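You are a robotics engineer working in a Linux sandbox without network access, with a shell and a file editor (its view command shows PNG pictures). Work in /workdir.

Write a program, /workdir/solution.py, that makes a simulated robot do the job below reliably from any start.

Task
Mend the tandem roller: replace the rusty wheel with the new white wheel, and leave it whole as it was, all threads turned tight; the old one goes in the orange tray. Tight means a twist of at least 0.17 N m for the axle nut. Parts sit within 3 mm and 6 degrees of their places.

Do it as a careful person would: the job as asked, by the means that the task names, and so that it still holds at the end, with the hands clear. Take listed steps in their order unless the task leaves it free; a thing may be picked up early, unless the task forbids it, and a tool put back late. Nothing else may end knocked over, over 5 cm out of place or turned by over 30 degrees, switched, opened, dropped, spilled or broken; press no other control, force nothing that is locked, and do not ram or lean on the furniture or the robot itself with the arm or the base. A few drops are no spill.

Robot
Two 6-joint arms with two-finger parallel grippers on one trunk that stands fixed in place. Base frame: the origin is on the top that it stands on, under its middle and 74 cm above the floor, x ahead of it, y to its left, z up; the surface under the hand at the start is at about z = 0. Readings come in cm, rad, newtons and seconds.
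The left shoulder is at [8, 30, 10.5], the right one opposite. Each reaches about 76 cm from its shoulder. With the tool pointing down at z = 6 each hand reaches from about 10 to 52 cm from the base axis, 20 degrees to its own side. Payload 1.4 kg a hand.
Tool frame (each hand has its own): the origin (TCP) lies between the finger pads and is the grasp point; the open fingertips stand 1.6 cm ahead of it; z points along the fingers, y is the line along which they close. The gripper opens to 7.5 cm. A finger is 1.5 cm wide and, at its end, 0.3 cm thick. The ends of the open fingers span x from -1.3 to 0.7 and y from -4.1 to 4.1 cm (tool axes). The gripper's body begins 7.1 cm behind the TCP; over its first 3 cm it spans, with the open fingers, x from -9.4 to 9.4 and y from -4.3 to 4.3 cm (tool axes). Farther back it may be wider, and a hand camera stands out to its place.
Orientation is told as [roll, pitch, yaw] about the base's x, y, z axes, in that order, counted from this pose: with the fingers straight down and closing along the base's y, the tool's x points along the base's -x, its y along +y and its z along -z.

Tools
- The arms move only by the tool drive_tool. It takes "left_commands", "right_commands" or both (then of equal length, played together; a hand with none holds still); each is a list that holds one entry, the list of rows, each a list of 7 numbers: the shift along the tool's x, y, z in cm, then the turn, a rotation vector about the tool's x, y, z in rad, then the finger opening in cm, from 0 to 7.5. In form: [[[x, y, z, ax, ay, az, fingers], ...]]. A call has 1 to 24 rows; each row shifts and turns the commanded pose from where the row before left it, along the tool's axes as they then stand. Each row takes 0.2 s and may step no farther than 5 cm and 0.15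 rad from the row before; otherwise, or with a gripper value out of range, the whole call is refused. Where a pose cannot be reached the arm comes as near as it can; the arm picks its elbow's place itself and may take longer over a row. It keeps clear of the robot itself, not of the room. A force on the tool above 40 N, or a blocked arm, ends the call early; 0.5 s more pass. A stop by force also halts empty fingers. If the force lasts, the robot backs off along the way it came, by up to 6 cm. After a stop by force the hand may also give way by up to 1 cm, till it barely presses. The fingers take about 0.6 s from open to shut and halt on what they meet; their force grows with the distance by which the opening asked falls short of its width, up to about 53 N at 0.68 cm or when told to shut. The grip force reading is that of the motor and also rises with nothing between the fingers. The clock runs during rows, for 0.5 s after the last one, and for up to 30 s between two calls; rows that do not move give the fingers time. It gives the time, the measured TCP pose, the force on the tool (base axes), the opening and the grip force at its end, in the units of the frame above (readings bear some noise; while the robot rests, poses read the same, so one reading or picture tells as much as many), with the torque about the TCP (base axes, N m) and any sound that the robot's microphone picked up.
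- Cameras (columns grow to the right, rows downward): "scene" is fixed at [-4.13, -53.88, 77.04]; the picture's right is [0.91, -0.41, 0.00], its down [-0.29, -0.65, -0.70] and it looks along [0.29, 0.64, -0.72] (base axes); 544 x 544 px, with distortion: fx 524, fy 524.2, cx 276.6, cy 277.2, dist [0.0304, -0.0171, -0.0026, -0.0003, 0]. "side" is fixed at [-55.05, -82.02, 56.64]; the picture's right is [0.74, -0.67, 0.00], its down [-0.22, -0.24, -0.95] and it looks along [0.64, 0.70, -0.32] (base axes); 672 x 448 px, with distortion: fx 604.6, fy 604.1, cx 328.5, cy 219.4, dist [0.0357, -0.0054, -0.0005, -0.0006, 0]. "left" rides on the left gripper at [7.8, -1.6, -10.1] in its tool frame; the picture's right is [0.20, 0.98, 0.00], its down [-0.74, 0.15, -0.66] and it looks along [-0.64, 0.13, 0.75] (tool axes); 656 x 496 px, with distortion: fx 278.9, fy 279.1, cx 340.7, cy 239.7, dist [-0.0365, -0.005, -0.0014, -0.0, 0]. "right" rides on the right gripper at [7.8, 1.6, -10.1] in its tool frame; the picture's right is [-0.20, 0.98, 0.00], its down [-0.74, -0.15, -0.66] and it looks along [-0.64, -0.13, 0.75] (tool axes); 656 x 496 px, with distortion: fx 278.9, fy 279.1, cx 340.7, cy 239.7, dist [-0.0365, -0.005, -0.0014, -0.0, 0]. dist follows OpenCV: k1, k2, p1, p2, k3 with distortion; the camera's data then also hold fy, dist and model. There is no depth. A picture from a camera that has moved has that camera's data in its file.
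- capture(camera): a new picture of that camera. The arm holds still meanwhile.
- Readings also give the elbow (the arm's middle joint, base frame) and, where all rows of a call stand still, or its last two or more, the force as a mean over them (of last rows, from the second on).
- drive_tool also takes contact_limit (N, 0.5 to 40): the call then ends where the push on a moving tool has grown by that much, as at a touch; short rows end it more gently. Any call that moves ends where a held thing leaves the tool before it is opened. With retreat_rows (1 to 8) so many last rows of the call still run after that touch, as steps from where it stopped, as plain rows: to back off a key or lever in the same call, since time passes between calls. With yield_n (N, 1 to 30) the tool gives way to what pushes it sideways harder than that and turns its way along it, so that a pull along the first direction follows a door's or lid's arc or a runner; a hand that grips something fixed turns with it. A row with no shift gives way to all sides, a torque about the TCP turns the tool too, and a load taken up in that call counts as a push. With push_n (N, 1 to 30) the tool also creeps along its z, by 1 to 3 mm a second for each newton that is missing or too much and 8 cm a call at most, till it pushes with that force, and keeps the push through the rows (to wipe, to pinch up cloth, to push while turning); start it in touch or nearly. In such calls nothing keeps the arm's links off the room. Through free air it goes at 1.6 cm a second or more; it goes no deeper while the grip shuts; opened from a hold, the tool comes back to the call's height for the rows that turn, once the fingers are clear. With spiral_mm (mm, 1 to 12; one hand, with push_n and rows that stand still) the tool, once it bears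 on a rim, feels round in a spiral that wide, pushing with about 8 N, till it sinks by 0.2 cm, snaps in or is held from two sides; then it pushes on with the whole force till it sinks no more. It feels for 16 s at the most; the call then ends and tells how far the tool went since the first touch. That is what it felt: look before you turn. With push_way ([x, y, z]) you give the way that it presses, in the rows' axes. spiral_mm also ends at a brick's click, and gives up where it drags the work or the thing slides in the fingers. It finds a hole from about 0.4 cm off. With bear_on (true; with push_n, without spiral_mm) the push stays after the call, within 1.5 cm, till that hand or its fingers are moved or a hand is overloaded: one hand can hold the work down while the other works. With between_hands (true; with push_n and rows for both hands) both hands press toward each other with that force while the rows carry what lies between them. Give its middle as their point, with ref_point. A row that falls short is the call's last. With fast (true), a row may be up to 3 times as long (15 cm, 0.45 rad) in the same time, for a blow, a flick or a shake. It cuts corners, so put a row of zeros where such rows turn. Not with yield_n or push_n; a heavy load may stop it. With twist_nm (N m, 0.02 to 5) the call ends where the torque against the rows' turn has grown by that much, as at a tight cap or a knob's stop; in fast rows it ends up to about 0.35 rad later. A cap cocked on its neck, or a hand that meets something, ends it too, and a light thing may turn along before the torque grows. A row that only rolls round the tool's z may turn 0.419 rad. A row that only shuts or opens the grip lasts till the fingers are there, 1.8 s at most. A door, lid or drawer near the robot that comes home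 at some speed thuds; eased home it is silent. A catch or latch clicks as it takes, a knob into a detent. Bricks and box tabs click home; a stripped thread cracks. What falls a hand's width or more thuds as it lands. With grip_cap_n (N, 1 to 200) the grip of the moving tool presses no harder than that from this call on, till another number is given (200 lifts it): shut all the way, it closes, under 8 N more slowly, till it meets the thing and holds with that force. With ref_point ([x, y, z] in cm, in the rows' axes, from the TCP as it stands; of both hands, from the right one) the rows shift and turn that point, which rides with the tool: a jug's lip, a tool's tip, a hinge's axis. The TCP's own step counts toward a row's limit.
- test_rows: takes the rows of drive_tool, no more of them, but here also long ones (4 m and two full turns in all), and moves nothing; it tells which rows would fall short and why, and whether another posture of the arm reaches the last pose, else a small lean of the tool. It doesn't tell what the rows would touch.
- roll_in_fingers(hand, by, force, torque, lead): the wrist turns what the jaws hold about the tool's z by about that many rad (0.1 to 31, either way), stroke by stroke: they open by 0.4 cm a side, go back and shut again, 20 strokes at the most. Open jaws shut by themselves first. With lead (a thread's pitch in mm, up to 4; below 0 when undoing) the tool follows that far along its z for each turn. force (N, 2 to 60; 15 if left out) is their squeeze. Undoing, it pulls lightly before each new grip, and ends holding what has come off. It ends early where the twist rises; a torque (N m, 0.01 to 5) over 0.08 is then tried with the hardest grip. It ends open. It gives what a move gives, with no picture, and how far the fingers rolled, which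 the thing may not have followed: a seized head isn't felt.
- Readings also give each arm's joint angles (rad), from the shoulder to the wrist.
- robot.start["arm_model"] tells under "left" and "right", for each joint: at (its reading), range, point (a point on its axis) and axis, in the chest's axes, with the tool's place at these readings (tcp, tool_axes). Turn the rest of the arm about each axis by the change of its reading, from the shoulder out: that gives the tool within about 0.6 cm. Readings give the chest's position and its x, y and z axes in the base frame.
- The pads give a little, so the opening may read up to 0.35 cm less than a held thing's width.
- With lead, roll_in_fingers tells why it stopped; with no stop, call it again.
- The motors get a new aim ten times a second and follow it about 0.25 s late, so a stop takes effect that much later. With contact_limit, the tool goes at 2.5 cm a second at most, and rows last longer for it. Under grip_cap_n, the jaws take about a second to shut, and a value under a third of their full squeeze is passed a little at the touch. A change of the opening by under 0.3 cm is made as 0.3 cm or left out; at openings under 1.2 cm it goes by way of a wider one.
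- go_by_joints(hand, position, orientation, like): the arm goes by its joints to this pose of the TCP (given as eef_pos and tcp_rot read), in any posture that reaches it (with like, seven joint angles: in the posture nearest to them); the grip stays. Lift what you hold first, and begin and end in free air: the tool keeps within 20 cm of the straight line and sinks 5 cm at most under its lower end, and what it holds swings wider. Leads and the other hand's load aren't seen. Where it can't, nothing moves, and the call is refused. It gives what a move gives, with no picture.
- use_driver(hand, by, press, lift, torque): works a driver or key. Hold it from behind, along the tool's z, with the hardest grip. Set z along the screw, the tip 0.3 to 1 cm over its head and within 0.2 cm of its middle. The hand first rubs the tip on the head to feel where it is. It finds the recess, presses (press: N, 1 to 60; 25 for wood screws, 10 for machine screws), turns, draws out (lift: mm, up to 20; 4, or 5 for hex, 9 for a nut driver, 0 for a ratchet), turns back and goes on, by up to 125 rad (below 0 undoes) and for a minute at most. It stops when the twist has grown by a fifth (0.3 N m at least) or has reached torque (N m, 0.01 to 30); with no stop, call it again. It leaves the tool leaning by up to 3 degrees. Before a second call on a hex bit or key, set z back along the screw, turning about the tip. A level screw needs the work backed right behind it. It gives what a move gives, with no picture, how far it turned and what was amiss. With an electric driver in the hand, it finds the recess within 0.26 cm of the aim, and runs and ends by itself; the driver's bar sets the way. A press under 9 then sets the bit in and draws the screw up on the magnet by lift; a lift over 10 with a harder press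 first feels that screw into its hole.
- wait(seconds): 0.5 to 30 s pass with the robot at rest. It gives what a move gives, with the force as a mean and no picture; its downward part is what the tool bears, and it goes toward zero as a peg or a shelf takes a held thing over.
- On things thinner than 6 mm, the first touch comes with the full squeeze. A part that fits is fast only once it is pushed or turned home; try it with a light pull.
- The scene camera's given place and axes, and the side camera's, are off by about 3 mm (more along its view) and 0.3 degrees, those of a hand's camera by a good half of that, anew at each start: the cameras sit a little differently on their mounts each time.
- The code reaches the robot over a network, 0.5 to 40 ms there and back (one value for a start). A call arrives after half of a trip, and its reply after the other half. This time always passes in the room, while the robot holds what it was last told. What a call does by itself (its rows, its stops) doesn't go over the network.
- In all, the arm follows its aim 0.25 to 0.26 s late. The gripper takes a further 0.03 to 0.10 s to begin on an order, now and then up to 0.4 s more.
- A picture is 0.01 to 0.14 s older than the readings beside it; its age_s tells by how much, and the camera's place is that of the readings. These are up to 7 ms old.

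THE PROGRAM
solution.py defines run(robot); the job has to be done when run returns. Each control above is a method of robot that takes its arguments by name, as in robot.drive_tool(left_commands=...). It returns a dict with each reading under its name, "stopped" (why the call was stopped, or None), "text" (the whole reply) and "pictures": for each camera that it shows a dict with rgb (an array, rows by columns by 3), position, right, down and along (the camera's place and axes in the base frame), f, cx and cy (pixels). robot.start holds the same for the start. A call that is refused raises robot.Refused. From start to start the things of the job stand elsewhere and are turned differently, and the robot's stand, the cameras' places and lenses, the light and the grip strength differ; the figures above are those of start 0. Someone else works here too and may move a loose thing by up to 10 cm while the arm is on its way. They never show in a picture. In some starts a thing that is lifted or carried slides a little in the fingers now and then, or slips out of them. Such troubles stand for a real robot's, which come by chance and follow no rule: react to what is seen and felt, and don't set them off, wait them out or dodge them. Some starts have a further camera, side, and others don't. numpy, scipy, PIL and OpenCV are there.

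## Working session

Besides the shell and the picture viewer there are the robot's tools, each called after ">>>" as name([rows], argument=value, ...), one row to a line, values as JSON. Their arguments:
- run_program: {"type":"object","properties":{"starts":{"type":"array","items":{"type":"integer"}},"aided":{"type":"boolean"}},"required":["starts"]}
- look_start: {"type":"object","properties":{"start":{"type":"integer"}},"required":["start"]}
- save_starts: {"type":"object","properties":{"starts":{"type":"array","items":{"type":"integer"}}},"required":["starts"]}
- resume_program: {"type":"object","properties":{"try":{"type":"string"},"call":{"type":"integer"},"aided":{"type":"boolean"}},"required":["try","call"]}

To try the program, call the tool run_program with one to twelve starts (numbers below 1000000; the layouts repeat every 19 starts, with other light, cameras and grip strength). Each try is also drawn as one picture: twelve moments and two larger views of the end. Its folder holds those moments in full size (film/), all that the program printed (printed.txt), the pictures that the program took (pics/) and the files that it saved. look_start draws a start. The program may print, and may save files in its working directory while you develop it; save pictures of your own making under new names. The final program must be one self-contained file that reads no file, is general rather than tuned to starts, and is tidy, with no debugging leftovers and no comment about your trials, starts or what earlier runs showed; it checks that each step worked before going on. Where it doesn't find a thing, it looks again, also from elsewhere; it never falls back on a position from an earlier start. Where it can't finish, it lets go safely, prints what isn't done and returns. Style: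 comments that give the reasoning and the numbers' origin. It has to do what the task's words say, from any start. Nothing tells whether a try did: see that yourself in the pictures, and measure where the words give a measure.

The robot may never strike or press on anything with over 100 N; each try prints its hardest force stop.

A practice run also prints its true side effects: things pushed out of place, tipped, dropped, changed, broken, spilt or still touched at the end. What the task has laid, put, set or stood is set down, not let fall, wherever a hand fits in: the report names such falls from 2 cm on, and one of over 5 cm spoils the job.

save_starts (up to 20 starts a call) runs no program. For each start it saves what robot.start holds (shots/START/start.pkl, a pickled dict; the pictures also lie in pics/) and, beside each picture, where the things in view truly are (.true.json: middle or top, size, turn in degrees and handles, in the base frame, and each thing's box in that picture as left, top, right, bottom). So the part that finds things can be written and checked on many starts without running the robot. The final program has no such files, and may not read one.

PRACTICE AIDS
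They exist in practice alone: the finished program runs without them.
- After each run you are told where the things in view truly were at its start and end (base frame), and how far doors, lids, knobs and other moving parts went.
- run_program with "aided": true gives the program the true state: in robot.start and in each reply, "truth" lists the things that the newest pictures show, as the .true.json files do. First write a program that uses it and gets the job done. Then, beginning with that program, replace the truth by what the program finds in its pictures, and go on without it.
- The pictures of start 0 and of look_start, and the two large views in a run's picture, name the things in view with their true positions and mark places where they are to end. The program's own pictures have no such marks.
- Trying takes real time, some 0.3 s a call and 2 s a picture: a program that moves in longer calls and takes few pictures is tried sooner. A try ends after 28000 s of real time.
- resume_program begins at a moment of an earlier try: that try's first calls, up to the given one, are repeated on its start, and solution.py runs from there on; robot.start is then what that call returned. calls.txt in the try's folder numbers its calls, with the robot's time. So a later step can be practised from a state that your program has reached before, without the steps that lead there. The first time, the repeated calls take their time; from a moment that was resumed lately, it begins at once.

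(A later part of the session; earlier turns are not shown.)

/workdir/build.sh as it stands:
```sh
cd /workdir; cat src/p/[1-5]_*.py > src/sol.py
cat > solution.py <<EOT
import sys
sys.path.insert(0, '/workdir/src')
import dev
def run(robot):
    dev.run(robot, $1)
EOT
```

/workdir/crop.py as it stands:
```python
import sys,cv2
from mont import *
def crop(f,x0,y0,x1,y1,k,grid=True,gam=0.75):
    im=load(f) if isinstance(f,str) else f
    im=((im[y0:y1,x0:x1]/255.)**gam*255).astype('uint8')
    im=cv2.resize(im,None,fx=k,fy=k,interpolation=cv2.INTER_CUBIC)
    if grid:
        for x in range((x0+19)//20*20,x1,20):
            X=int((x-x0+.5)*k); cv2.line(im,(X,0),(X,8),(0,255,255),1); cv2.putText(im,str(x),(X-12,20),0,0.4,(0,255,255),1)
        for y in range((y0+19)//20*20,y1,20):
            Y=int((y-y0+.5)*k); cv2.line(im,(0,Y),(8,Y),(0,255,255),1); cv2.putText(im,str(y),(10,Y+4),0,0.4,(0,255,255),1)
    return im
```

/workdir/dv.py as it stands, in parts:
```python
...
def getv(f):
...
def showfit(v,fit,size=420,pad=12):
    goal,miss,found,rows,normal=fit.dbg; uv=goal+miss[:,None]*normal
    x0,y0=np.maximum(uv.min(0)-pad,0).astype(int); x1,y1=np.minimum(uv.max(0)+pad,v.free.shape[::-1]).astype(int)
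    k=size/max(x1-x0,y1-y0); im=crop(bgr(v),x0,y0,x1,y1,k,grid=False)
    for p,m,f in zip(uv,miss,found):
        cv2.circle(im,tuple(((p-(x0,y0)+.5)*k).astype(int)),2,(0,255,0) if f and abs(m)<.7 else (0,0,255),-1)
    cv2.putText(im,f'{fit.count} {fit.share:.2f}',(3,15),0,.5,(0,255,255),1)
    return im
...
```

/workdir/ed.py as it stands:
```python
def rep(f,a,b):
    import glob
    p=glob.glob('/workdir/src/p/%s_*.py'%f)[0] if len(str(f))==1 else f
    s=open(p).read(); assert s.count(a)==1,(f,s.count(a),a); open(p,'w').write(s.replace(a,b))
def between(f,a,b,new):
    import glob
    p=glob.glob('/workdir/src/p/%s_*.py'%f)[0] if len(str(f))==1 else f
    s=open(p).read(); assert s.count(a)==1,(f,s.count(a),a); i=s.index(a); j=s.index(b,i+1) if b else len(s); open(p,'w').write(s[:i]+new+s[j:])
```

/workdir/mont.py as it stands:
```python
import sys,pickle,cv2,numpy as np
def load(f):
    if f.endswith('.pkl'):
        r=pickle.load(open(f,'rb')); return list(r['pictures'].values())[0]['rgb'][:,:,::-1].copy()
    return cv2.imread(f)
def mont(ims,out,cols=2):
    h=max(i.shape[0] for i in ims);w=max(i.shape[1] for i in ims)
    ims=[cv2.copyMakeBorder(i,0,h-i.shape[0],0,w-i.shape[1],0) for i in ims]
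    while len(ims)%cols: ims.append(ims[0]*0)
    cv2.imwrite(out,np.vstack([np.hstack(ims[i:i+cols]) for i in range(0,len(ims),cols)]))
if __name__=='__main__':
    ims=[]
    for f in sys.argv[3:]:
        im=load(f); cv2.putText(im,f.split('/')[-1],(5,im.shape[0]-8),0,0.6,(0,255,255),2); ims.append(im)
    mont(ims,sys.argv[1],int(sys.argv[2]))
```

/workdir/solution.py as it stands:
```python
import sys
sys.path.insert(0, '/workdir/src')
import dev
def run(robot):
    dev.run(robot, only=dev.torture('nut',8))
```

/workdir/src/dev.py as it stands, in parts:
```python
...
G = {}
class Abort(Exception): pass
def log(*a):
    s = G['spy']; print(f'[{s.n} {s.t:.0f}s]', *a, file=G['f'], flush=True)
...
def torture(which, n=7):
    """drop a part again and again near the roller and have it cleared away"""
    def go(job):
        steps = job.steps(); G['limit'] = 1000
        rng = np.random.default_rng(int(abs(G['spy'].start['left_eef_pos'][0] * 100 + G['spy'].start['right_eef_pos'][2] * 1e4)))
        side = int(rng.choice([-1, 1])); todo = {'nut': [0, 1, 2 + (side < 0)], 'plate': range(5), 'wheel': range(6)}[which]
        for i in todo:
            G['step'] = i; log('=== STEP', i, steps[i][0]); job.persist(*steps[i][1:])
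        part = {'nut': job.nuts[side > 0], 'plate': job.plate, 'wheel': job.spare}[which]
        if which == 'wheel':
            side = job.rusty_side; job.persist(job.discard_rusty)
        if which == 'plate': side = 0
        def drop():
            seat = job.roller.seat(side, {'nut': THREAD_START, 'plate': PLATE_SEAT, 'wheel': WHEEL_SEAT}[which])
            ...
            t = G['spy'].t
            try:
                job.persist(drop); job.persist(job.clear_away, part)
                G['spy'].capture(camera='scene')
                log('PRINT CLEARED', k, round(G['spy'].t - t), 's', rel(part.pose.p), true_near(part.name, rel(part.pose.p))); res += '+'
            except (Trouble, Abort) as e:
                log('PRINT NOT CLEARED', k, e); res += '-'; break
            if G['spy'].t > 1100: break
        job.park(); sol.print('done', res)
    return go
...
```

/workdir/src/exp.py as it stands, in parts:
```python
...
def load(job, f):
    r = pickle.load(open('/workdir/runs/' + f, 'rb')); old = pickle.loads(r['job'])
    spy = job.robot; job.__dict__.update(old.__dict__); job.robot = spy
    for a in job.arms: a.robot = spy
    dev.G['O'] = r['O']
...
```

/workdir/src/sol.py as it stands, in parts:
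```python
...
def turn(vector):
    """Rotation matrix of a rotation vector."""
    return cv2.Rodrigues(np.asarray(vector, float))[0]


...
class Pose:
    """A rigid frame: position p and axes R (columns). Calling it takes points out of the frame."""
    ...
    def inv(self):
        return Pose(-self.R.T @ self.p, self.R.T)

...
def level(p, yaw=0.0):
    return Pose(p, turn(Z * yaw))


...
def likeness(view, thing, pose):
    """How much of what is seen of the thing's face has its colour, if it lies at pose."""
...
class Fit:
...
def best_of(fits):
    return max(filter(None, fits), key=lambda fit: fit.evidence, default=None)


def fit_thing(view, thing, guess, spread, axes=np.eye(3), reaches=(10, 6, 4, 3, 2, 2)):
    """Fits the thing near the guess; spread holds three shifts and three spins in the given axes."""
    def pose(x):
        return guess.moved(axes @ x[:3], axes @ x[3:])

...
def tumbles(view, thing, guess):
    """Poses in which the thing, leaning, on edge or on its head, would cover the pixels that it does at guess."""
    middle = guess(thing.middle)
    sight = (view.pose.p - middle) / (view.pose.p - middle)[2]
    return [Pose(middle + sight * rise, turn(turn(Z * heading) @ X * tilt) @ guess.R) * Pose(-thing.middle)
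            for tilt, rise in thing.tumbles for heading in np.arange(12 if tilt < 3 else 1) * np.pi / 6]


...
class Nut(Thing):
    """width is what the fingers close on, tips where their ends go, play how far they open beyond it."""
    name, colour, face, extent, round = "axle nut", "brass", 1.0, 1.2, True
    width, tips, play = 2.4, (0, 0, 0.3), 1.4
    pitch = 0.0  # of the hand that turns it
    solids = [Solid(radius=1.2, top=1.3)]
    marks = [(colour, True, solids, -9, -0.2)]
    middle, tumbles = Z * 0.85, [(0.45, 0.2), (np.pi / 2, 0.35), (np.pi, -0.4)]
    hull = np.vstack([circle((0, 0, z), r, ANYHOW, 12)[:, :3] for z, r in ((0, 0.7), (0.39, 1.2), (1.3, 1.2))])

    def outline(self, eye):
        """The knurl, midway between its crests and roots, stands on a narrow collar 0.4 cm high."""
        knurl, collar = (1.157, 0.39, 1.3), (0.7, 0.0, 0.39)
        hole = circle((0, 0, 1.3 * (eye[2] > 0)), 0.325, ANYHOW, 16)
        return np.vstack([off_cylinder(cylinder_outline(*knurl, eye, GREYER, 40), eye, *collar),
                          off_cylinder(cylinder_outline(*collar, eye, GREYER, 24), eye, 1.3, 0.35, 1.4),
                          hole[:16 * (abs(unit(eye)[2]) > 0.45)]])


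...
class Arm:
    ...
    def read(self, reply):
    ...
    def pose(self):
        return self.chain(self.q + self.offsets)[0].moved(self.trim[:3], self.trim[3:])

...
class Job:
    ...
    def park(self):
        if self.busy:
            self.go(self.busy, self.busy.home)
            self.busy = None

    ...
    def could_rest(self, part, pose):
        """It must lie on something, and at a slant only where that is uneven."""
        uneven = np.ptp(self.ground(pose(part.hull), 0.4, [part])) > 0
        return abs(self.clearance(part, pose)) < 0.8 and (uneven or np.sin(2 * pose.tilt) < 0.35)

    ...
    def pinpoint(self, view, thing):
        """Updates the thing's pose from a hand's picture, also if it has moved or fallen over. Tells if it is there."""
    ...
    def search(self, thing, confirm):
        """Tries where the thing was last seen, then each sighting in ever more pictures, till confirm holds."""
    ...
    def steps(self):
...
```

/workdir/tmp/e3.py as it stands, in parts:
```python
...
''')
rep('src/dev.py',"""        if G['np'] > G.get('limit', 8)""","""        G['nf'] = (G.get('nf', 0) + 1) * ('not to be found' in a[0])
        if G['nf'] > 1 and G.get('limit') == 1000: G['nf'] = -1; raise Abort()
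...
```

```bash
cd /workdir && cat dv.py; ls runs/043_start320/v033[46]* runs/043_start320/v0366*; f=runs/043_start341/log.txt; n=$(grep -n "roll_over" $f | tail -1 | cut -d: -f1); tail -n +$n $f | cut -c1-190 | grep -v "true \[0. " | head -50
```

```text
import pickle,sys,glob
sys.path.insert(0,'/workdir/src')
from sol import *
from crop import crop
from mont import mont,load
np.set_printoptions(linewidth=200,suppress=True,precision=2)
def getv(f):
    r=pickle.load(open(f,'rb')); v=View(r['pictures'][r['side']]); v.r=r
    if 'cam' in r:
        v.pose=Pose(*r['cam']); v.table=r['table']; v.job=pickle.loads(r['job']); v.O=v.job.roller.pose
        v.free=np.unpackbits(r['free'])[:v.free.size].reshape(v.free.shape)
        v.arm={a.side:a for a in v.job.arms}.get(r['side'])
    else:
        v.mount=Pose(*r['mount']); v.tool=Pose(*r['pose']); v.pose=v.tool*v.mount; v.O=Pose(*r['O'])
    return v
def ray(v,u,w):
    p=np.array([[[u,w]]],float)
    K=np.array([[v.f[0],0,v.c[0]],[0,v.f[1],v.c[1]],[0,0,1]])
    x=cv2.undistortPoints(p,K,v.dist)[0,0]
    return v.pose.R@np.r_[x,1]
def onz(v,u,w,z):
    d=ray(v,u,w); return v.pose.p+d*(z-v.pose.p[2])/d[2]
def bgr(v): return np.ascontiguousarray(v.r['pictures'][v.r['side']]['rgb'][:,:,::-1])
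def overlay(v,curves,box,k,gam=0.75):
    x0,y0,x1,y1=box
    im=crop(bgr(v),x0,y0,x1,y1,k,gam=gam)
    for c in curves:
        for u,w in v.project(c): cv2.circle(im,(int((u-x0+.5)*k),int((w-y0+.5)*k)),1,(0,0,255),-1)
    return im
def showfit(v,fit,size=420,pad=12):
    goal,miss,found,rows,normal=fit.dbg; uv=goal+miss[:,None]*normal
    x0,y0=np.maximum(uv.min(0)-pad,0).astype(int); x1,y1=np.minimum(uv.max(0)+pad,v.free.shape[::-1]).astype(int)
    k=size/max(x1-x0,y1-y0); im=crop(bgr(v),x0,y0,x1,y1,k,grid=False)
    for p,m,f in zip(uv,miss,found):
        cv2.circle(im,tuple(((p-(x0,y0)+.5)*k).astype(int)),2,(0,255,0) if f and abs(m)<.7 else (0,0,255),-1)
    cv2.putText(im,f'{fit.count} {fit.share:.2f}',(3,15),0,.5,(0,255,255),1)
    return im
def circ(c,r,n=40):
    a=np.arange(n)*2*np.pi/n; return np.array(c)+r*np.c_[np.cos(a),np.sin(a),0*a]
runs/043_start320/v0334_right.pkl
runs/043_start320/v0336_right.pkl
runs/043_start320/v0366_right.pkl
[298 461s] PRINT roll_over [-14.37   0.     0.49] [ 0.03 -0.01 -1.  ]
[298 461s] go right [-14.03  -0.58   1.86] 120 tilt 42
[298 461s] go left [ 3.57 23.78 11.62] 0 tilt 1
[303 474s] look right 45 0.98 corr [ 0.18 -0.05 -0.18] [-0.5 -0.1 -0.1] at [-13.83  -0.66   5.11] yaw 120 tilt 41.3 w 3.74
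[304 476s]    travel [-14.03  -0.58   1.86] -> [-14.    -0.69   1.77] yaw 120 tilt 41.7 w 3.74 g 0.0 F [2.1, -0.2, 1.7] T 0.02
[305 477s]    jaws 1.4 [-14.07  -0.69   1.69] yaw 120 tilt 42.0 w 2.22 g 44.1 F [0.4, -1.2, 1.6] T 0.0
[306 477s] overview scene
[307 477s] look right 45 1.0 corr [0.13 0.02 0.02] [-0.1  0.1 -0. ] at [-13.93  -0.67   1.72] yaw 120 tilt 41.9 w 2.22
[307 477s] spot axle nut [ -3.25 -34.61   0.  ]
[307 477s] go right [ -2.56 -35.17   2.38] -45 tilt 29
[308 484s]    travel [-13.93  -0.67   2.89] -> [-13.92  -0.68   2.93] yaw 120 tilt 41.8 w 2.22 g 43.7 F [0.2, -0.4, -2.4] T -0.02
[309 485s]    travel [-13.92  -0.68   3.61] -> [-13.95  -0.78   3.6 ] yaw 120 tilt 41.8 w 2.22 g 43.4 F [-0.5, 0.3, -2.7] T 0.02
[312 496s]    travel [ -2.56 -35.17   2.28] -> [ -2.72 -35.13   2.22] yaw -45 tilt 29.0 w 2.22 g 44.0 F [0.6, 0.7, 1.8] T 0.07
[313 497s]    jaws 3.8 [ -2.72 -35.12   2.24] yaw -45 tilt 29.0 w 3.82 g 0.0 F [0.8, -0.7, 0.3] T 0.02
[314 498s]    travel [ -2.72 -35.12   4.46] -> [ -2.54 -35.11   4.36] yaw -45 tilt 28.7 w 3.82 g 0.1 F [0.2, -0.4, -3.2] T -0.02
[314 498s] go right [ -0.28 -34.4    9.  ] 3 tilt 0
[315 500s]    travel [ -2.54 -35.11   7.52] -> [ -2.43 -35.16   7.42] yaw -45 tilt 28.6 w 7.49 g 0.1 F [-0.5, 0.2, -2.6] T -0.01
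[317 504s] look right 3 0.25 NOFIX [0. 0. 0.] [0. 0. 0.] at [ -0.41 -34.44   9.04] yaw 3 tilt 0.2 w 7.49
[317 504s]    NOT1 axle nut 25 0.45 [ -3.01 -34.87   0.25] tilt 0.2 yaw 163.7 0.65 true [ -2.6 -34.9  -0.3] tilt 90 yaw 45.0
[317 504s]    NOT4 axle nut 25 0.45 [ -3.01 -34.87   0.25] tilt 0.2 yaw 163.7 0.65 true [ -2.6 -34.9  -0.3] tilt 90 yaw 45.0
[317 504s]    NOT100 axle nut 36 0.55 [ -3.2  -34.53   0.56] tilt 25.2 yaw 160.9 0.77 true [ -2.6 -34.9  -0.3] tilt 90 yaw 45.0
[317 504s] go right [ -0.28 -34.4    9.  ] 38 tilt 0
[319 507s] look right 35 0.39 NOFIX [0. 0. 0.] [0. 0. 0.] at [ -0.35 -34.44   8.92] yaw 38 tilt 0.2 w 7.49
[319 507s]    NOT1 axle nut 13 0.23 [ -3.33 -34.62   0.31] tilt 0.0 yaw 163.7 0.33 true [ -2.6 -34.9  -0.3] tilt 90 yaw 45.0
[319 507s]    NOT5 axle nut 13 0.23 [ -3.33 -34.62   0.31] tilt 0.0 yaw 163.7 0.33 true [ -2.6 -34.9  -0.3] tilt 90 yaw 45.0
[319 507s]    NOT125 axle nut 15 0.27 [ -3.34 -34.33   0.59] tilt 24.5 yaw 163.0 0.37 true [ -2.6 -34.9  -0.3] tilt 90 yaw 45.0
[320 507s] overview scene
[320 507s] go right [ -0.26 -34.76   9.  ] 2 tilt 0
[322 511s] look right 3 0.33 NOFIX [0. 0. 0.] [0. 0. 0.] at [ -0.48 -34.71   8.86] yaw 3 tilt 0.4 w 7.49
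[322 511s]    NOT1 axle nut 26 0.46 [ -2.97 -34.93  -0.02] tilt 0.2 yaw -0.0 0.65 true [ -2.6 -34.9  -0.3] tilt 90 yaw 45.0
[322 511s]    NOT4 axle nut 26 0.46 [ -2.97 -34.93  -0.02] tilt 0.2 yaw -0.0 0.65 true [ -2.6 -34.9  -0.3] tilt 90 yaw 45.0
[322 511s]    NOT100 axle nut 31 0.55 [ -2.87 -34.61   0.1 ] tilt 23.2 yaw 0.1 0.71 true [ -2.6 -34.9  -0.3] tilt 90 yaw 45.0
[322 511s] go right [ -0.26 -34.76   9.  ] 37 tilt 0
[324 515s] look right 99 0.93 corr [-0.07 -0.01  0.44] [ 1.5 -0.4 -0.4] at [ -0.43 -34.76   9.41] yaw 36 tilt 1.6 w 7.49
[324 515s]    NOT1 axle nut 19 0.34 [ -2.92 -34.72  -0.05] tilt 0.1 yaw 0.0 0.67 true [ -2.6 -34.9  -0.3] tilt 90 yaw 45.0
[324 515s]    NOT5 axle nut 19 0.34 [ -2.92 -34.72  -0.05] tilt 0.1 yaw 0.0 0.67 true [ -2.6 -34.9  -0.3] tilt 90 yaw 45.0
[324 515s]    NOT125 axle nut 29 0.52 [ -2.66 -34.17   0.17] tilt 30.6 yaw 3.0 0.62 true [ -2.6 -34.9  -0.3] tilt 90 yaw 45.0
[324 515s] go left [ 0.42 30.37  9.  ] 16 tilt 0
[324 515s] go right [ 12.59 -35.12  12.19] 0 tilt 1
[328 522s] look left 20 0.56 NOFIX [0. 0. 0.] [0. 0. 0.] at [ 0.12 30.43  8.84] yaw 16 tilt 0.5 w 7.49
[328 522s] go left [ 0.42 30.37  9.  ] 50 tilt 0
[330 525s] look left 0 0.0 NOFIX [0. 0. 0.] [0. 0. 0.] at [ 0.47 30.44  8.94] yaw 50 tilt 0.1 w 7.49
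[330 525s] go left [ 3.57 23.78 11.62] 0 tilt 1
[332 528s] overview scene
[333 528s] overview side
[333 528s] go right [ -2.43 -26.22   9.  ] 27 tilt 0
[336 532s] look right 78 0.88 corr [-0.11 -0.   -0.05] [-0.   0.2  0.1] at [ -2.58 -26.09   9.  ] yaw 27 tilt 0.1 w 7.49
[336 532s]    NOT1 axle nut 10 0.18 [ -7.27 -28.51   3.45] tilt 0.1 yaw -0.0 0.0 true [ -2.6 -34.9  -0.3] tilt 90 yaw 45.0
[336 532s]    NOT5 axle nut 10 0.18 [ -7.27 -28.51   3.45] tilt 0.1 yaw -0.0 0.0 true [ -2.6 -34.9  -0.3] tilt 90 yaw 45.0
[336 532s]    NOT125 axle nut 7 0.12 [ -7.18 -28.17   3.63] tilt 24.2 yaw 0.3 0.0 true [ -2.6 -34.9  -0.3] tilt 90 yaw 45.0
```

```bash
cd /workdir && cat > tmp/edge.py <<'E'
import sys; sys.path.insert(0,'/workdir')
from dv import *
ims=[]
for f,p in [('runs/043_start320/v0334_right.pkl',(-10.1,-12,1.2)),('runs/043_start320/v0336_right.pkl',(-10.1,-12,1.2)),('runs/043_start320/v0366_right.pkl',(-10.1,-12,1.2)),('runs/043_start341/v0317_right.pkl',(-2.6,-34.9,1.2)),('runs/043_start341/v0319_right.pkl',(-2.6,-34.9,1.2)),('runs/043_start341/v0324_right.pkl',(-2.6,-34.9,1.2))]:
    v=getv(f); nut=Nut(); m=v.O(p)
    poses=tumbles(v,nut,level(m-Z*1.2))
    fits=[fit_thing(v,nut,g,(1.0, 1.0, 0.5, 0.25, 0.25, 0.1),reaches=(10,6,4,3,2,2)) for g in poses]
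    b=best_of(fits); print(f,b.count,b.share,v.O.inv(b.pose(nut.middle)),b.pose.R[:,2], likeness(v,nut,b.pose))
    ims.append(showfit(v,b,size=400,pad=25))
cv2.imwrite('tmp/a.png',mont(ims,3))
E
python tmp/edge.py; cat mont.py | head -20
```

```text
runs/043_start320/v0334_right.pkl 31 0.62 [ -9.79 -11.73   0.91] [0.61 0.01 0.79] 1.0
runs/043_start320/v0336_right.pkl 18 0.5294117647058824 [ -9.93 -11.95   1.24] [1.   0.03 0.02] 1.0
runs/043_start320/v0366_right.pkl 39 0.5909090909090909 [-10.11 -12.01   1.33] [ 0.51 -0.01  0.86] 1.0
runs/043_start341/v0317_right.pkl 35 0.5303030303030303 [ -2.99 -34.86   1.21] [ 0.19 -0.36  0.91] 0.7307692307692307
runs/043_start341/v0319_right.pkl 20 0.5714285714285714 [ -2.71 -35.2    1.09] [-0.53  0.85 -0.1 ] 0.8653846153846154
runs/043_start341/v0324_right.pkl 17 0.4857142857142857 [ -2.78 -34.85   1.21] [-0.85  0.53 -0.01] 0.9038461538461539
import sys,pickle,cv2,numpy as np
def load(f):
    if f.endswith('.pkl'):
        r=pickle.load(open(f,'rb')); return list(r['pictures'].values())[0]['rgb'][:,:,::-1].copy()
    return cv2.imread(f)
def mont(ims,out,cols=2):
    h=max(i.shape[0] for i in ims);w=max(i.shape[1] for i in ims)
    ims=[cv2.copyMakeBorder(i,0,h-i.shape[0],0,w-i.shape[1],0) for i in ims]
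    while len(ims)%cols: ims.append(ims[0]*0)
    cv2.imwrite(out,np.vstack([np.hstack(ims[i:i+cols]) for i in range(0,len(ims),cols)]))
if __name__=='__main__':
    ims=[]
    for f in sys.argv[3:]:
        im=load(f); cv2.putText(im,f.split('/')[-1],(5,im.shape[0]-8),0,0.6,(0,255,255),2); ims.append(im)
    mont(ims,sys.argv[1],int(sys.argv[2]))Traceback (most recent call last):
  File "/workdir/tmp/edge.py", line 10, in <module>
    cv2.imwrite('tmp/a.png',mont(ims,3))
                            ~~~~^^^^^^^
  File "/workdir/mont.py", line 10, in mont
    cv2.imwrite(out,np.vstack([np.hstack(ims[i:i+cols]) for i in range(0,len(ims),cols)]))
    ~~~~~~~~~~~^^^^^^^^^^^^^^^^^^^^^^^^^^^^^^^^^^^^^^^^^^^^^^^^^^^^^^^^^^^^^^^^^^^^^^^^^^^
cv2.error: OpenCV(4.12.0) :-1: error: (-5:Bad argument) in function 'imwrite'
> Overload resolution failed:
>  - Expected 'filename' to be a str or path-like object
>  - Expected 'filename' to be a str or path-like object
```

View /workdir/tmp/a.png

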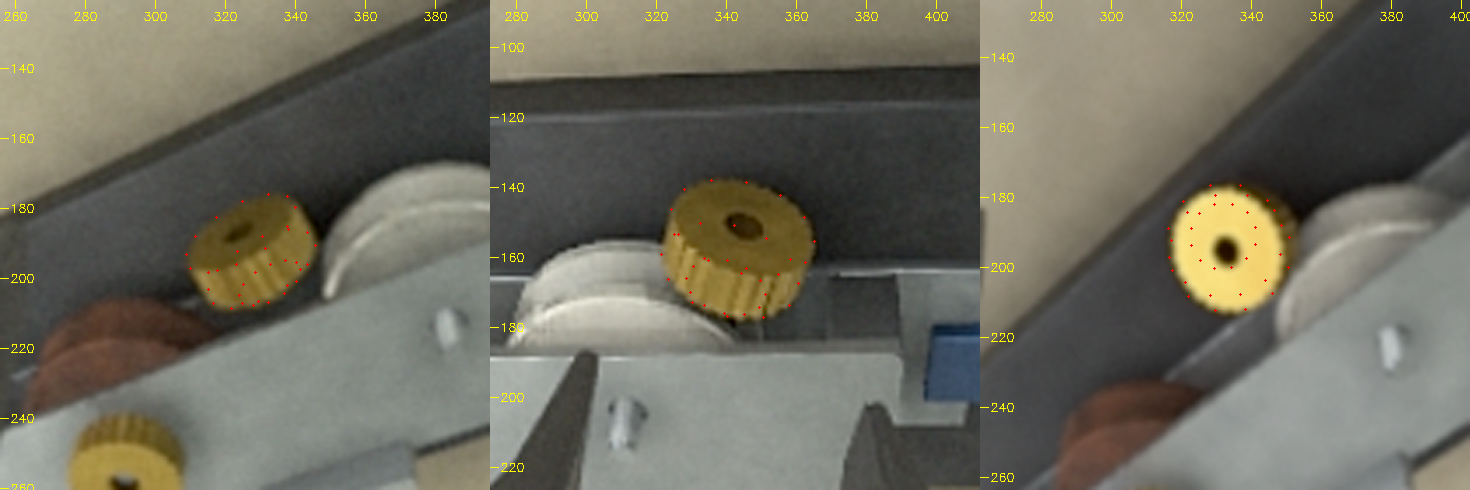

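```bash
cd /workdir && sed -i "s/cv2.imwrite('tmp\/a.png',mont(ims,3))/mont(ims,'tmp\/a.png',3)/" tmp/edge.py && python tmp/edge.py >/dev/null
```

```text
(no output)
```

View /workdir/tmp/a.png

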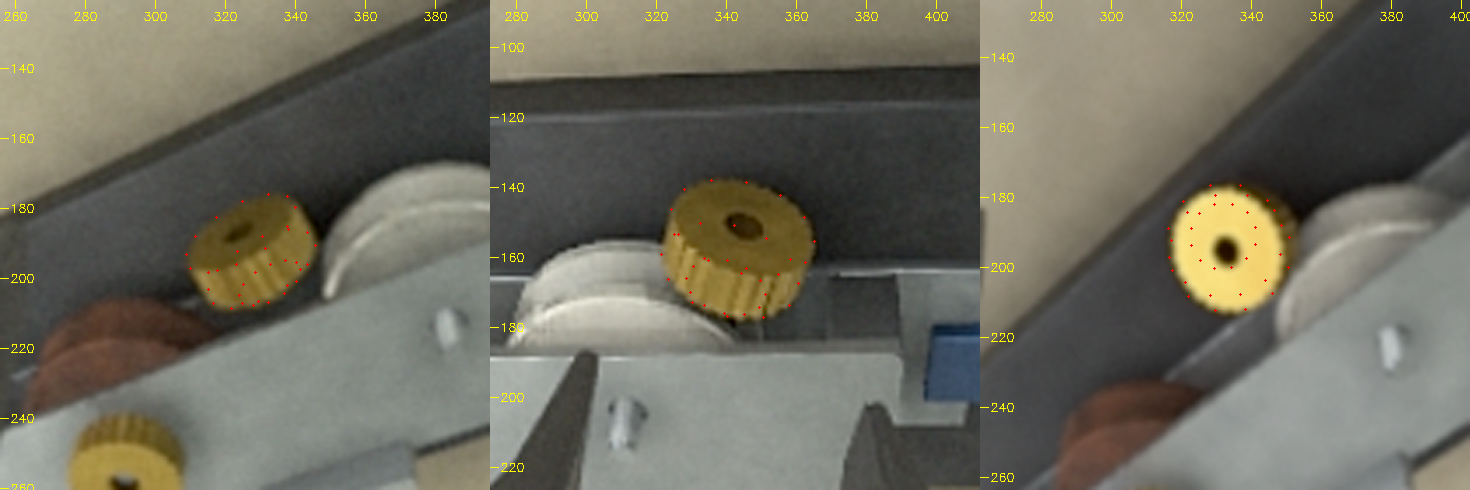

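```bash
cd /workdir && cat > tmp/edge2.py <<'E'
import sys; sys.path.insert(0,'/workdir')
from dv import *
ims=[]
for f,p in [('runs/043_start320/v0334_right.pkl',(-10.1,-12,1.2)),('runs/043_start320/v0336_right.pkl',(-10.1,-12,1.2)),('runs/043_start320/v0366_right.pkl',(-10.1,-12,1.2)),('runs/043_start341/v0317_right.pkl',(-2.6,-34.9,1.2)),('runs/043_start341/v0319_right.pkl',(-2.6,-34.9,1.2)),('runs/043_start341/v0324_right.pkl',(-2.6,-34.9,1.2))]:
    v=getv(f); nut=Nut(); m=v.O(p)
    print([t for t in v.r['truth'] if t['name']=='axle nut'][-1], v.O.p)
    poses=[Pose(m+s,turn(turn(Z*h)@X*np.pi/2))*Pose(-nut.middle) for h in np.radians(np.arange(0,360,15)) for s in [(0,0,0),(.25,0,0),(-.25,0,0),(0,.25,0),(0,-.25,0)]]
    fits=[fit_thing(v,nut,g,(1.0, 1.0, 0.5, 0.25, 0.25, 0.1),reaches=(4,3,2,2)) for g in poses]
    b=best_of(fits); print(f,b.count,b.share,v.O.inv(b.pose(nut.middle)),b.pose.R[:,2], likeness(v,nut,b.pose))
    ims.append(showfit(v,b,size=400,pad=12))
mont(ims,'tmp/a.png',3)
E
python tmp/edge2.py
```

```text
{'name': 'axle nut', 'centre': [17.7, -11.0, 1.2], 'size': [2.4, 2.4, 1.3], 'yaw': -74.0, 'tilt': 90, 'foot_top_z': [-0.3, 2.8]} [27.73  1.3   0.  ]
runs/043_start320/v0334_right.pkl 36 0.972972972972973 [ -9.99 -11.99   1.41] [0.96 0.28 0.03] 1.0
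{'name': 'axle nut', 'centre': [17.7, -11.0, 1.2], 'size': [2.4, 2.4, 1.3], 'yaw': -74.0, 'tilt': 90, 'foot_top_z': [-0.3, 2.8]} [27.73  1.3   0.  ]
runs/043_start320/v0336_right.pkl 35 0.9722222222222222 [ -9.93 -12.01   1.39] [0.96 0.26 0.04] 1.0
{'name': 'axle nut', 'centre': [17.7, -11.0, 1.2], 'size': [2.4, 2.4, 1.3], 'yaw': -74.0, 'tilt': 90, 'foot_top_z': [-0.3, 2.8]} [27.73  1.3   0.  ]
runs/043_start320/v0366_right.pkl 35 1.0 [-10.   -12.     1.45] [0.96 0.27 0.04] 1.0
{'name': 'axle nut', 'centre': [25.2, -28.9, 1.2], 'size': [2.4, 2.4, 1.3], 'yaw': 45.0, 'tilt': 90, 'foot_top_z': [-0.3, 2.7]} [27.12  5.62  0.  ]
runs/043_start341/v0317_right.pkl 30 0.8571428571428571 [ -2.88 -34.99   1.29] [-0.71  0.7  -0.05] 0.8846153846153846
{'name': 'axle nut', 'centre': [25.2, -28.9, 1.2], 'size': [2.4, 2.4, 1.3], 'yaw': 45.0, 'tilt': 90, 'foot_top_z': [-0.3, 2.7]} [27.12  5.62  0.  ]
runs/043_start341/v0319_right.pkl 32 0.9142857142857143 [ -2.87 -35.14   1.33] [-0.7   0.72 -0.04] 0.8461538461538461
{'name': 'axle nut', 'centre': [25.2, -28.9, 1.2], 'size': [2.4, 2.4, 1.3], 'yaw': 45.0, 'tilt': 90, 'foot_top_z': [-0.3, 2.7]} [27.12  5.62  0.  ]
runs/043_start341/v0324_right.pkl 30 0.8333333333333334 [ -2.85 -34.85   1.42] [-0.71  0.7   0.01] 0.8846153846153846
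```

View /workdir/tmp/a.png

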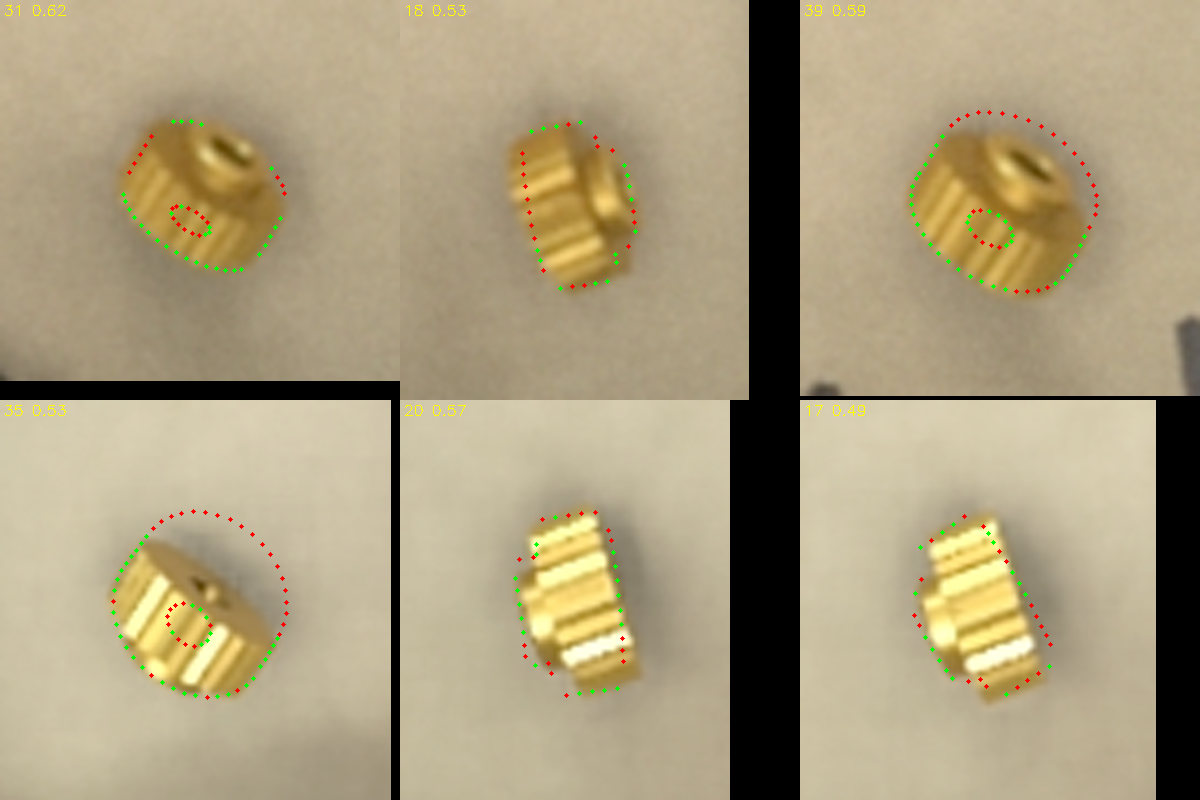

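```bash
cd /workdir && sh build.sh "" && cat > tmp/edge3.py <<'E'
import sys,re,glob,time; sys.path.insert(0,'/workdir')
from dv import *
import sol
cases=[]
for d in sorted(glob.glob('runs/04[23]_start*')):
    L=open(d+'/log.txt').read().split('\n')
    for i,l in enumerate(L[:-1]):
        m=re.match(r'\[(\d+) \d+s\] look (\w+)',l)
        n=re.search(r'(seen|NOT)1 axle nut \d+ \S+ \[(.*?)\].*true \[(.*?)\] tilt (\d+)',L[i+1])
        if m and n and 20<int(n[4])<160:
            g,t=(np.array(n[k].split(),float) for k in (2,3))
            if np.hypot(*(g-t)[:2])<4: cases.append((f'{d}/v{int(m[1]):04d}_{m[2]}.pkl',g,t,int(n[4])))
print(len(cases)); pickle.dump(cases,open('tmp/edge_cases.pkl','wb'))
E
python tmp/edge3.py; cat > tmp/edge4.py <<'E'
import sys,re,glob,time; sys.path.insert(0,'/workdir')
from dv import *
import sol
from multiprocessing import Pool
cases=pickle.load(open('tmp/edge_cases.pkl','rb'))
def one(c):
    f,g,t,tilt=c
    v=getv(f); job=v.job
    nut=min(job.nuts,key=lambda n: 99 if n.pose is None else np.hypot(*(v.O.inv(n.pose.p)-g)[:2]))
    tr=min([x for x in v.r['truth'] if x['name']=='axle nut' and 'centre' in x],key=lambda x:np.hypot(*(np.array(x['centre'])-v.r['O']-t)[:2]))
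    t0=time.process_time(); ok=job.pinpoint(v,nut); dt=time.process_time()-t0
    if not ok: return 'miss',dt,f
    tl=np.degrees(np.arccos(nut.pose.R[2,2])); e=np.hypot(*(v.O.inv(nut.pose(Z*.65))-t)[:2])
    h=abs(np.sin(np.arctan2(*nut.pose.R[1::-1,2])-np.radians(tr['yaw']+90)))
    return ('good' if abs(tl-tilt)<15 and e<0.8 else 'wrong'),dt,f,round(tl),tilt,round(e,2)
if __name__=='__main__':
    cv2.setNumThreads(1)
    with Pool(2) as p: R=p.map(one,cases,4)
    from collections import Counter
    print(Counter(r[0] for r in R),np.mean([r[1] for r in R]))
    if len(sys.argv)>1:
        for r in R:
            if r[0]!='good': print(r)
E
OMP_NUM_THREADS=1 OPENBLAS_NUM_THREADS=1 python tmp/edge4.py
```

```text
350
Counter({'good': 219, 'miss': 78, 'wrong': 53}) 1.2998832044342872
```

```bash
cd /workdir && cat > tmp/edge5.py <<'E'
import sys,re,glob,time; sys.path.insert(0,'/workdir'); sys.path.insert(0,'/workdir/tmp')
from edge4 import *
V=sys.argv[1]
if 'A' in V:
    def tumbles(view, thing, guess):
        middle = guess(thing.middle)
        sight = (view.pose.p - middle) / (view.pose.p - middle)[2]
        return [Pose(middle + sight * rise, turn(turn(Z * heading) @ X * tilt) @ guess.R) * Pose(-thing.middle)
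            for tilt, rise in thing.tumbles for heading in np.arange(24 if tilt < 3 else 1) * np.pi / 12]
    sol.tumbles=tumbles
def recognise(self, view, thing, guesses, fallen=False):
        reaches = (30, 20, 12, 8, 4, 3, 2) if thing is self.tray else (10, 6, 4, 3, 2, 2)
        spread = (1.0, 1.0, 0.5, 0.25, 0.25, 0.1) if fallen else (1.0, 1.0, 0.3, 0.03, 0.03, 0.1)
        if 'C' in V and fallen: spread=(1.0, 1.0, 0.5, 0.25, 0.25, 0.25)
        if 'D' in V and fallen: spread=(1.0, 1.0, 0.3, 0.4, 0.4, 0.4)
        fits = [fit_thing(view, thing, guess, spread, reaches=reaches) for guess in guesses]
        if 'B' in V and fallen:
            fits += [fit_thing(view, thing, fit.pose, spread, reaches=reaches[1:]) for fit in sorted(fits,key=lambda f:-f.share)[:10]]
        return best_of(fit for fit in fits if fit.share > 0.6 and fit.count >= 22
                       and likeness(view, thing, fit.pose) > (0.15 if fallen else 0.4)
                       and (not fallen or self.could_rest(thing, fit.pose)))
sol.Job.recognise=recognise
if __name__=='__main__':
    cv2.setNumThreads(1)
    with Pool(2) as p: R=p.map(one,cases[::2],4)
    from collections import Counter
    print(V,Counter(r[0] for r in R),np.mean([r[1] for r in R]))
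    pickle.dump(R,open(f'tmp/edgeR_{V}.pkl','wb'))
E
export OMP_NUM_THREADS=1 OPENBLAS_NUM_THREADS=1; for v in 0 C D; do python tmp/edge5.py $v; done
```

```text
0 Counter({'good': 110, 'miss': 36, 'wrong': 29}) 1.324536684165714
C Counter({'good': 153, 'wrong': 16, 'miss': 6}) 1.2729013312228572
D Counter({'good': 155, 'wrong': 15, 'miss': 5}) 1.2965266445199994
```

```bash
cd /workdir && export OMP_NUM_THREADS=1 OPENBLAS_NUM_THREADS=1; python tmp/edge5.py CB; python - <<'E'
import pickle
for v in ['C','CB']:
    print(v)
    for r in pickle.load(open(f'/workdir/tmp/edgeR_{v}.pkl','rb')):
        if r[0]!='good': print(r[0],r[2:])
E
```

```text
CB Counter({'good': 155, 'wrong': 15, 'miss': 5}) 1.3410358621371432
C
wrong ('runs/042_start325/v0270_left.pkl', 44, 134, np.float64(0.46))
wrong ('runs/042_start325/v0277_left.pkl', 44, 134, np.float64(0.24))
wrong ('runs/042_start326/v0167_left.pkl', 21, 55, np.float64(0.3))
wrong ('runs/042_start327/v0521_left.pkl', 27, 142, np.float64(0.38))
wrong ('runs/042_start327/v0529_left.pkl', 0, 142, np.float64(0.25))
wrong ('runs/042_start327/v0541_left.pkl', 0, 142, np.float64(0.16))
wrong ('runs/042_start327/v0550_right.pkl', 38, 142, np.float64(0.35))
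wrong ('runs/042_start327/v0560_right.pkl', 99, 142, np.float64(0.1))
wrong ('runs/042_start327/v0585_left.pkl', 25, 142, np.float64(11.6))
wrong ('runs/042_start327/v0634_left.pkl', 38, 142, np.float64(0.35))
miss ('runs/042_start327/v0690_left.pkl',)
wrong ('runs/042_start328/v0717_left.pkl', 0, 124, np.float64(0.21))
miss ('runs/042_start329/v0076_right.pkl',)
miss ('runs/042_start329/v0118_right.pkl',)
miss ('runs/042_start329/v0197_right.pkl',)
wrong ('runs/042_start335/v0164_left.pkl', 25, 70, np.float64(0.42))
wrong ('runs/042_start335/v0708_left.pkl', 94, 46, np.float64(0.51))
wrong ('runs/043_start331/v0423_right.pkl', 89, 68, np.float64(0.43))
miss ('runs/043_start331/v0542_left.pkl',)
miss ('runs/043_start331/v0622_left.pkl',)
wrong ('runs/043_start337/v0184_right.pkl', 0, 119, np.float64(0.21))
wrong ('runs/043_start340/v0200_right.pkl', 20, 90, np.float64(0.34))
CB
wrong ('runs/042_start325/v0270_left.pkl', 98, 134, np.float64(0.8))
wrong ('runs/042_start325/v0277_left.pkl', 44, 134, np.float64(0.24))
wrong ('runs/042_start327/v0521_left.pkl', 27, 142, np.float64(0.38))
wrong ('runs/042_start327/v0529_left.pkl', 0, 142, np.float64(0.25))
wrong ('runs/042_start327/v0541_left.pkl', 0, 142, np.float64(0.16))
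wrong ('runs/042_start327/v0550_right.pkl', 38, 142, np.float64(0.35))
wrong ('runs/042_start327/v0560_right.pkl', 99, 142, np.float64(0.1))
wrong ('runs/042_start327/v0585_left.pkl', 25, 142, np.float64(11.6))
wrong ('runs/042_start327/v0634_left.pkl', 38, 142, np.float64(0.12))
wrong ('runs/042_start327/v0690_left.pkl', 75, 90, np.float64(16.4))
wrong ('runs/042_start328/v0717_left.pkl', 0, 124, np.float64(0.21))
miss ('runs/042_start329/v0076_right.pkl',)
miss ('runs/042_start329/v0118_right.pkl',)
miss ('runs/042_start329/v0197_right.pkl',)
wrong ('runs/042_start335/v0708_left.pkl', 94, 46, np.float64(0.52))
wrong ('runs/043_start331/v0423_right.pkl', 89, 68, np.float64(0.43))
miss ('runs/043_start331/v0542_left.pkl',)
miss ('runs/043_start331/v0622_left.pkl',)
wrong ('runs/043_start337/v0184_right.pkl', 0, 119, np.float64(0.21))
wrong ('runs/043_start340/v0200_right.pkl', 34, 90, np.float64(0.35))
```

```bash
cd /workdir && export OMP_NUM_THREADS=1 OPENBLAS_NUM_THREADS=1; python - <<'E'
from ed import *
rep(5,"(1.0, 1.0, 0.5, 0.25, 0.25, 0.1) if fallen","(1.0, 1.0, 0.5, 0.25, 0.25, 0.25) if fallen")
rep(3,"(np.pi / 2, 0.35), (np.pi, -0.4)]","(np.pi / 2, 0.35), (2.35, 0.3), (np.pi, -0.4)]")
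E
sh build.sh ""; python tmp/edge4.py v | cut -c1-140
```

```text
Counter({'good': 315, 'wrong': 23, 'miss': 12}) 1.8023392344542857
('wrong', 0.18256537199999912, 'runs/042_start325/v0277_left.pkl', 44, 134, np.float64(0.24))
('wrong', 2.6602654690000023, 'runs/042_start326/v0167_left.pkl', 141, 55, np.float64(0.41))
('wrong', 2.28252101599999, 'runs/042_start326/v0169_left.pkl', 133, 55, np.float64(0.33))
('wrong', 2.2694405390000014, 'runs/042_start327/v0521_left.pkl', 27, 142, np.float64(0.38))
('wrong', 2.8300463330000127, 'runs/042_start327/v0529_left.pkl', 0, 142, np.float64(0.25))
('wrong', 2.6126304260000097, 'runs/042_start327/v0534_right.pkl', 99, 142, np.float64(0.1))
('wrong', 0.15892857400000082, 'runs/042_start327/v0541_left.pkl', 0, 142, np.float64(0.16))
('wrong', 2.599622310000001, 'runs/042_start327/v0546_right.pkl', 98, 142, np.float64(0.1))
('wrong', 0.14720207899999593, 'runs/042_start327/v0555_left.pkl', 0, 142, np.float64(0.18))
('wrong', 2.6300226150000015, 'runs/042_start327/v0560_right.pkl', 99, 142, np.float64(0.1))
('wrong', 2.715743353999997, 'runs/042_start327/v0585_left.pkl', 25, 142, np.float64(11.6))
('wrong', 2.248340987000006, 'runs/042_start327/v0634_left.pkl', 38, 142, np.float64(0.35))
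('wrong', 0.13813600000000292, 'runs/042_start327/v0637_left.pkl', 0, 142, np.float64(0.17))
('wrong', 2.7516554230000025, 'runs/042_start327/v0690_left.pkl', 124, 90, np.float64(16.43))
('wrong', 2.8052603879999936, 'runs/042_start328/v0719_left.pkl', 0, 124, np.float64(0.18))
('miss', 2.1692996740000012, 'runs/042_start329/v0076_right.pkl')
('miss', 1.882935322999998, 'runs/042_start329/v0078_right.pkl')
('miss', 1.8956646879999965, 'runs/042_start329/v0118_right.pkl')
('miss', 1.1159997490000109, 'runs/042_start329/v0120_right.pkl')
('miss', 2.0723583549999915, 'runs/042_start329/v0197_right.pkl')
('miss', 1.940005441000011, 'runs/042_start329/v0199_right.pkl')
('wrong', 2.7820394529999817, 'runs/042_start335/v0126_right.pkl', 138, 70, np.float64(0.8))
('miss', 2.7358667169999933, 'runs/042_start335/v0144_right.pkl')
('wrong', 2.6798935250000113, 'runs/042_start335/v0164_left.pkl', 129, 70, np.float64(0.46))
('wrong', 2.204640544, 'runs/042_start335/v0708_left.pkl', 94, 46, np.float64(0.51))
('wrong', 2.7477359810000053, 'runs/043_start323/v0142_left.pkl', 86, 90, np.float64(15.1))
('wrong', 2.6319333440000037, 'runs/043_start331/v0423_right.pkl', 89, 68, np.float64(0.43))
('miss', 2.7108316510000066, 'runs/043_start331/v0540_left.pkl')
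('miss', 2.1364811359999862, 'runs/043_start331/v0542_left.pkl')
('miss', 2.7333615199999883, 'runs/043_start331/v0620_left.pkl')
('miss', 2.0865610169999798, 'runs/043_start331/v0622_left.pkl')
('wrong', 1.2694448670000043, 'runs/043_start337/v0182_right.pkl', 0, 119, np.float64(0.22))
('wrong', 2.282826505999992, 'runs/043_start337/v0184_right.pkl', 146, 119, np.float64(0.36))
('wrong', 2.561782462999986, 'runs/043_start340/v0200_right.pkl', 20, 90, np.float64(0.34))
('miss', 2.4723193519999995, 'runs/043_start341/v0319_right.pkl')
```

```bash
cd /workdir && python - <<'E'
from ed import *
rep('src/dev.py',"    def go(job):\n        steps = job.steps(); G['limit'] = 1000\n","    def go(job):\n        nonlocal which\n        steps = job.steps(); G['limit'] = 1000\n")
rep('src/dev.py',"        side = int(rng.choice([-1, 1])); todo","        if which == 'mix': which = str(rng.choice(['wheel', 'plate']))\n        side = int(rng.choice([-1, 1])); todo")
rep('src/dev.py',"job.park(); sol.print('done', res)","job.park(); sol.print('done', which, res)")
E
sh build.sh "only=dev.torture('mix',6)" && python -c "
import sys; sys.path.insert(0,'src'); import dev"
```

```text
(no output)
```

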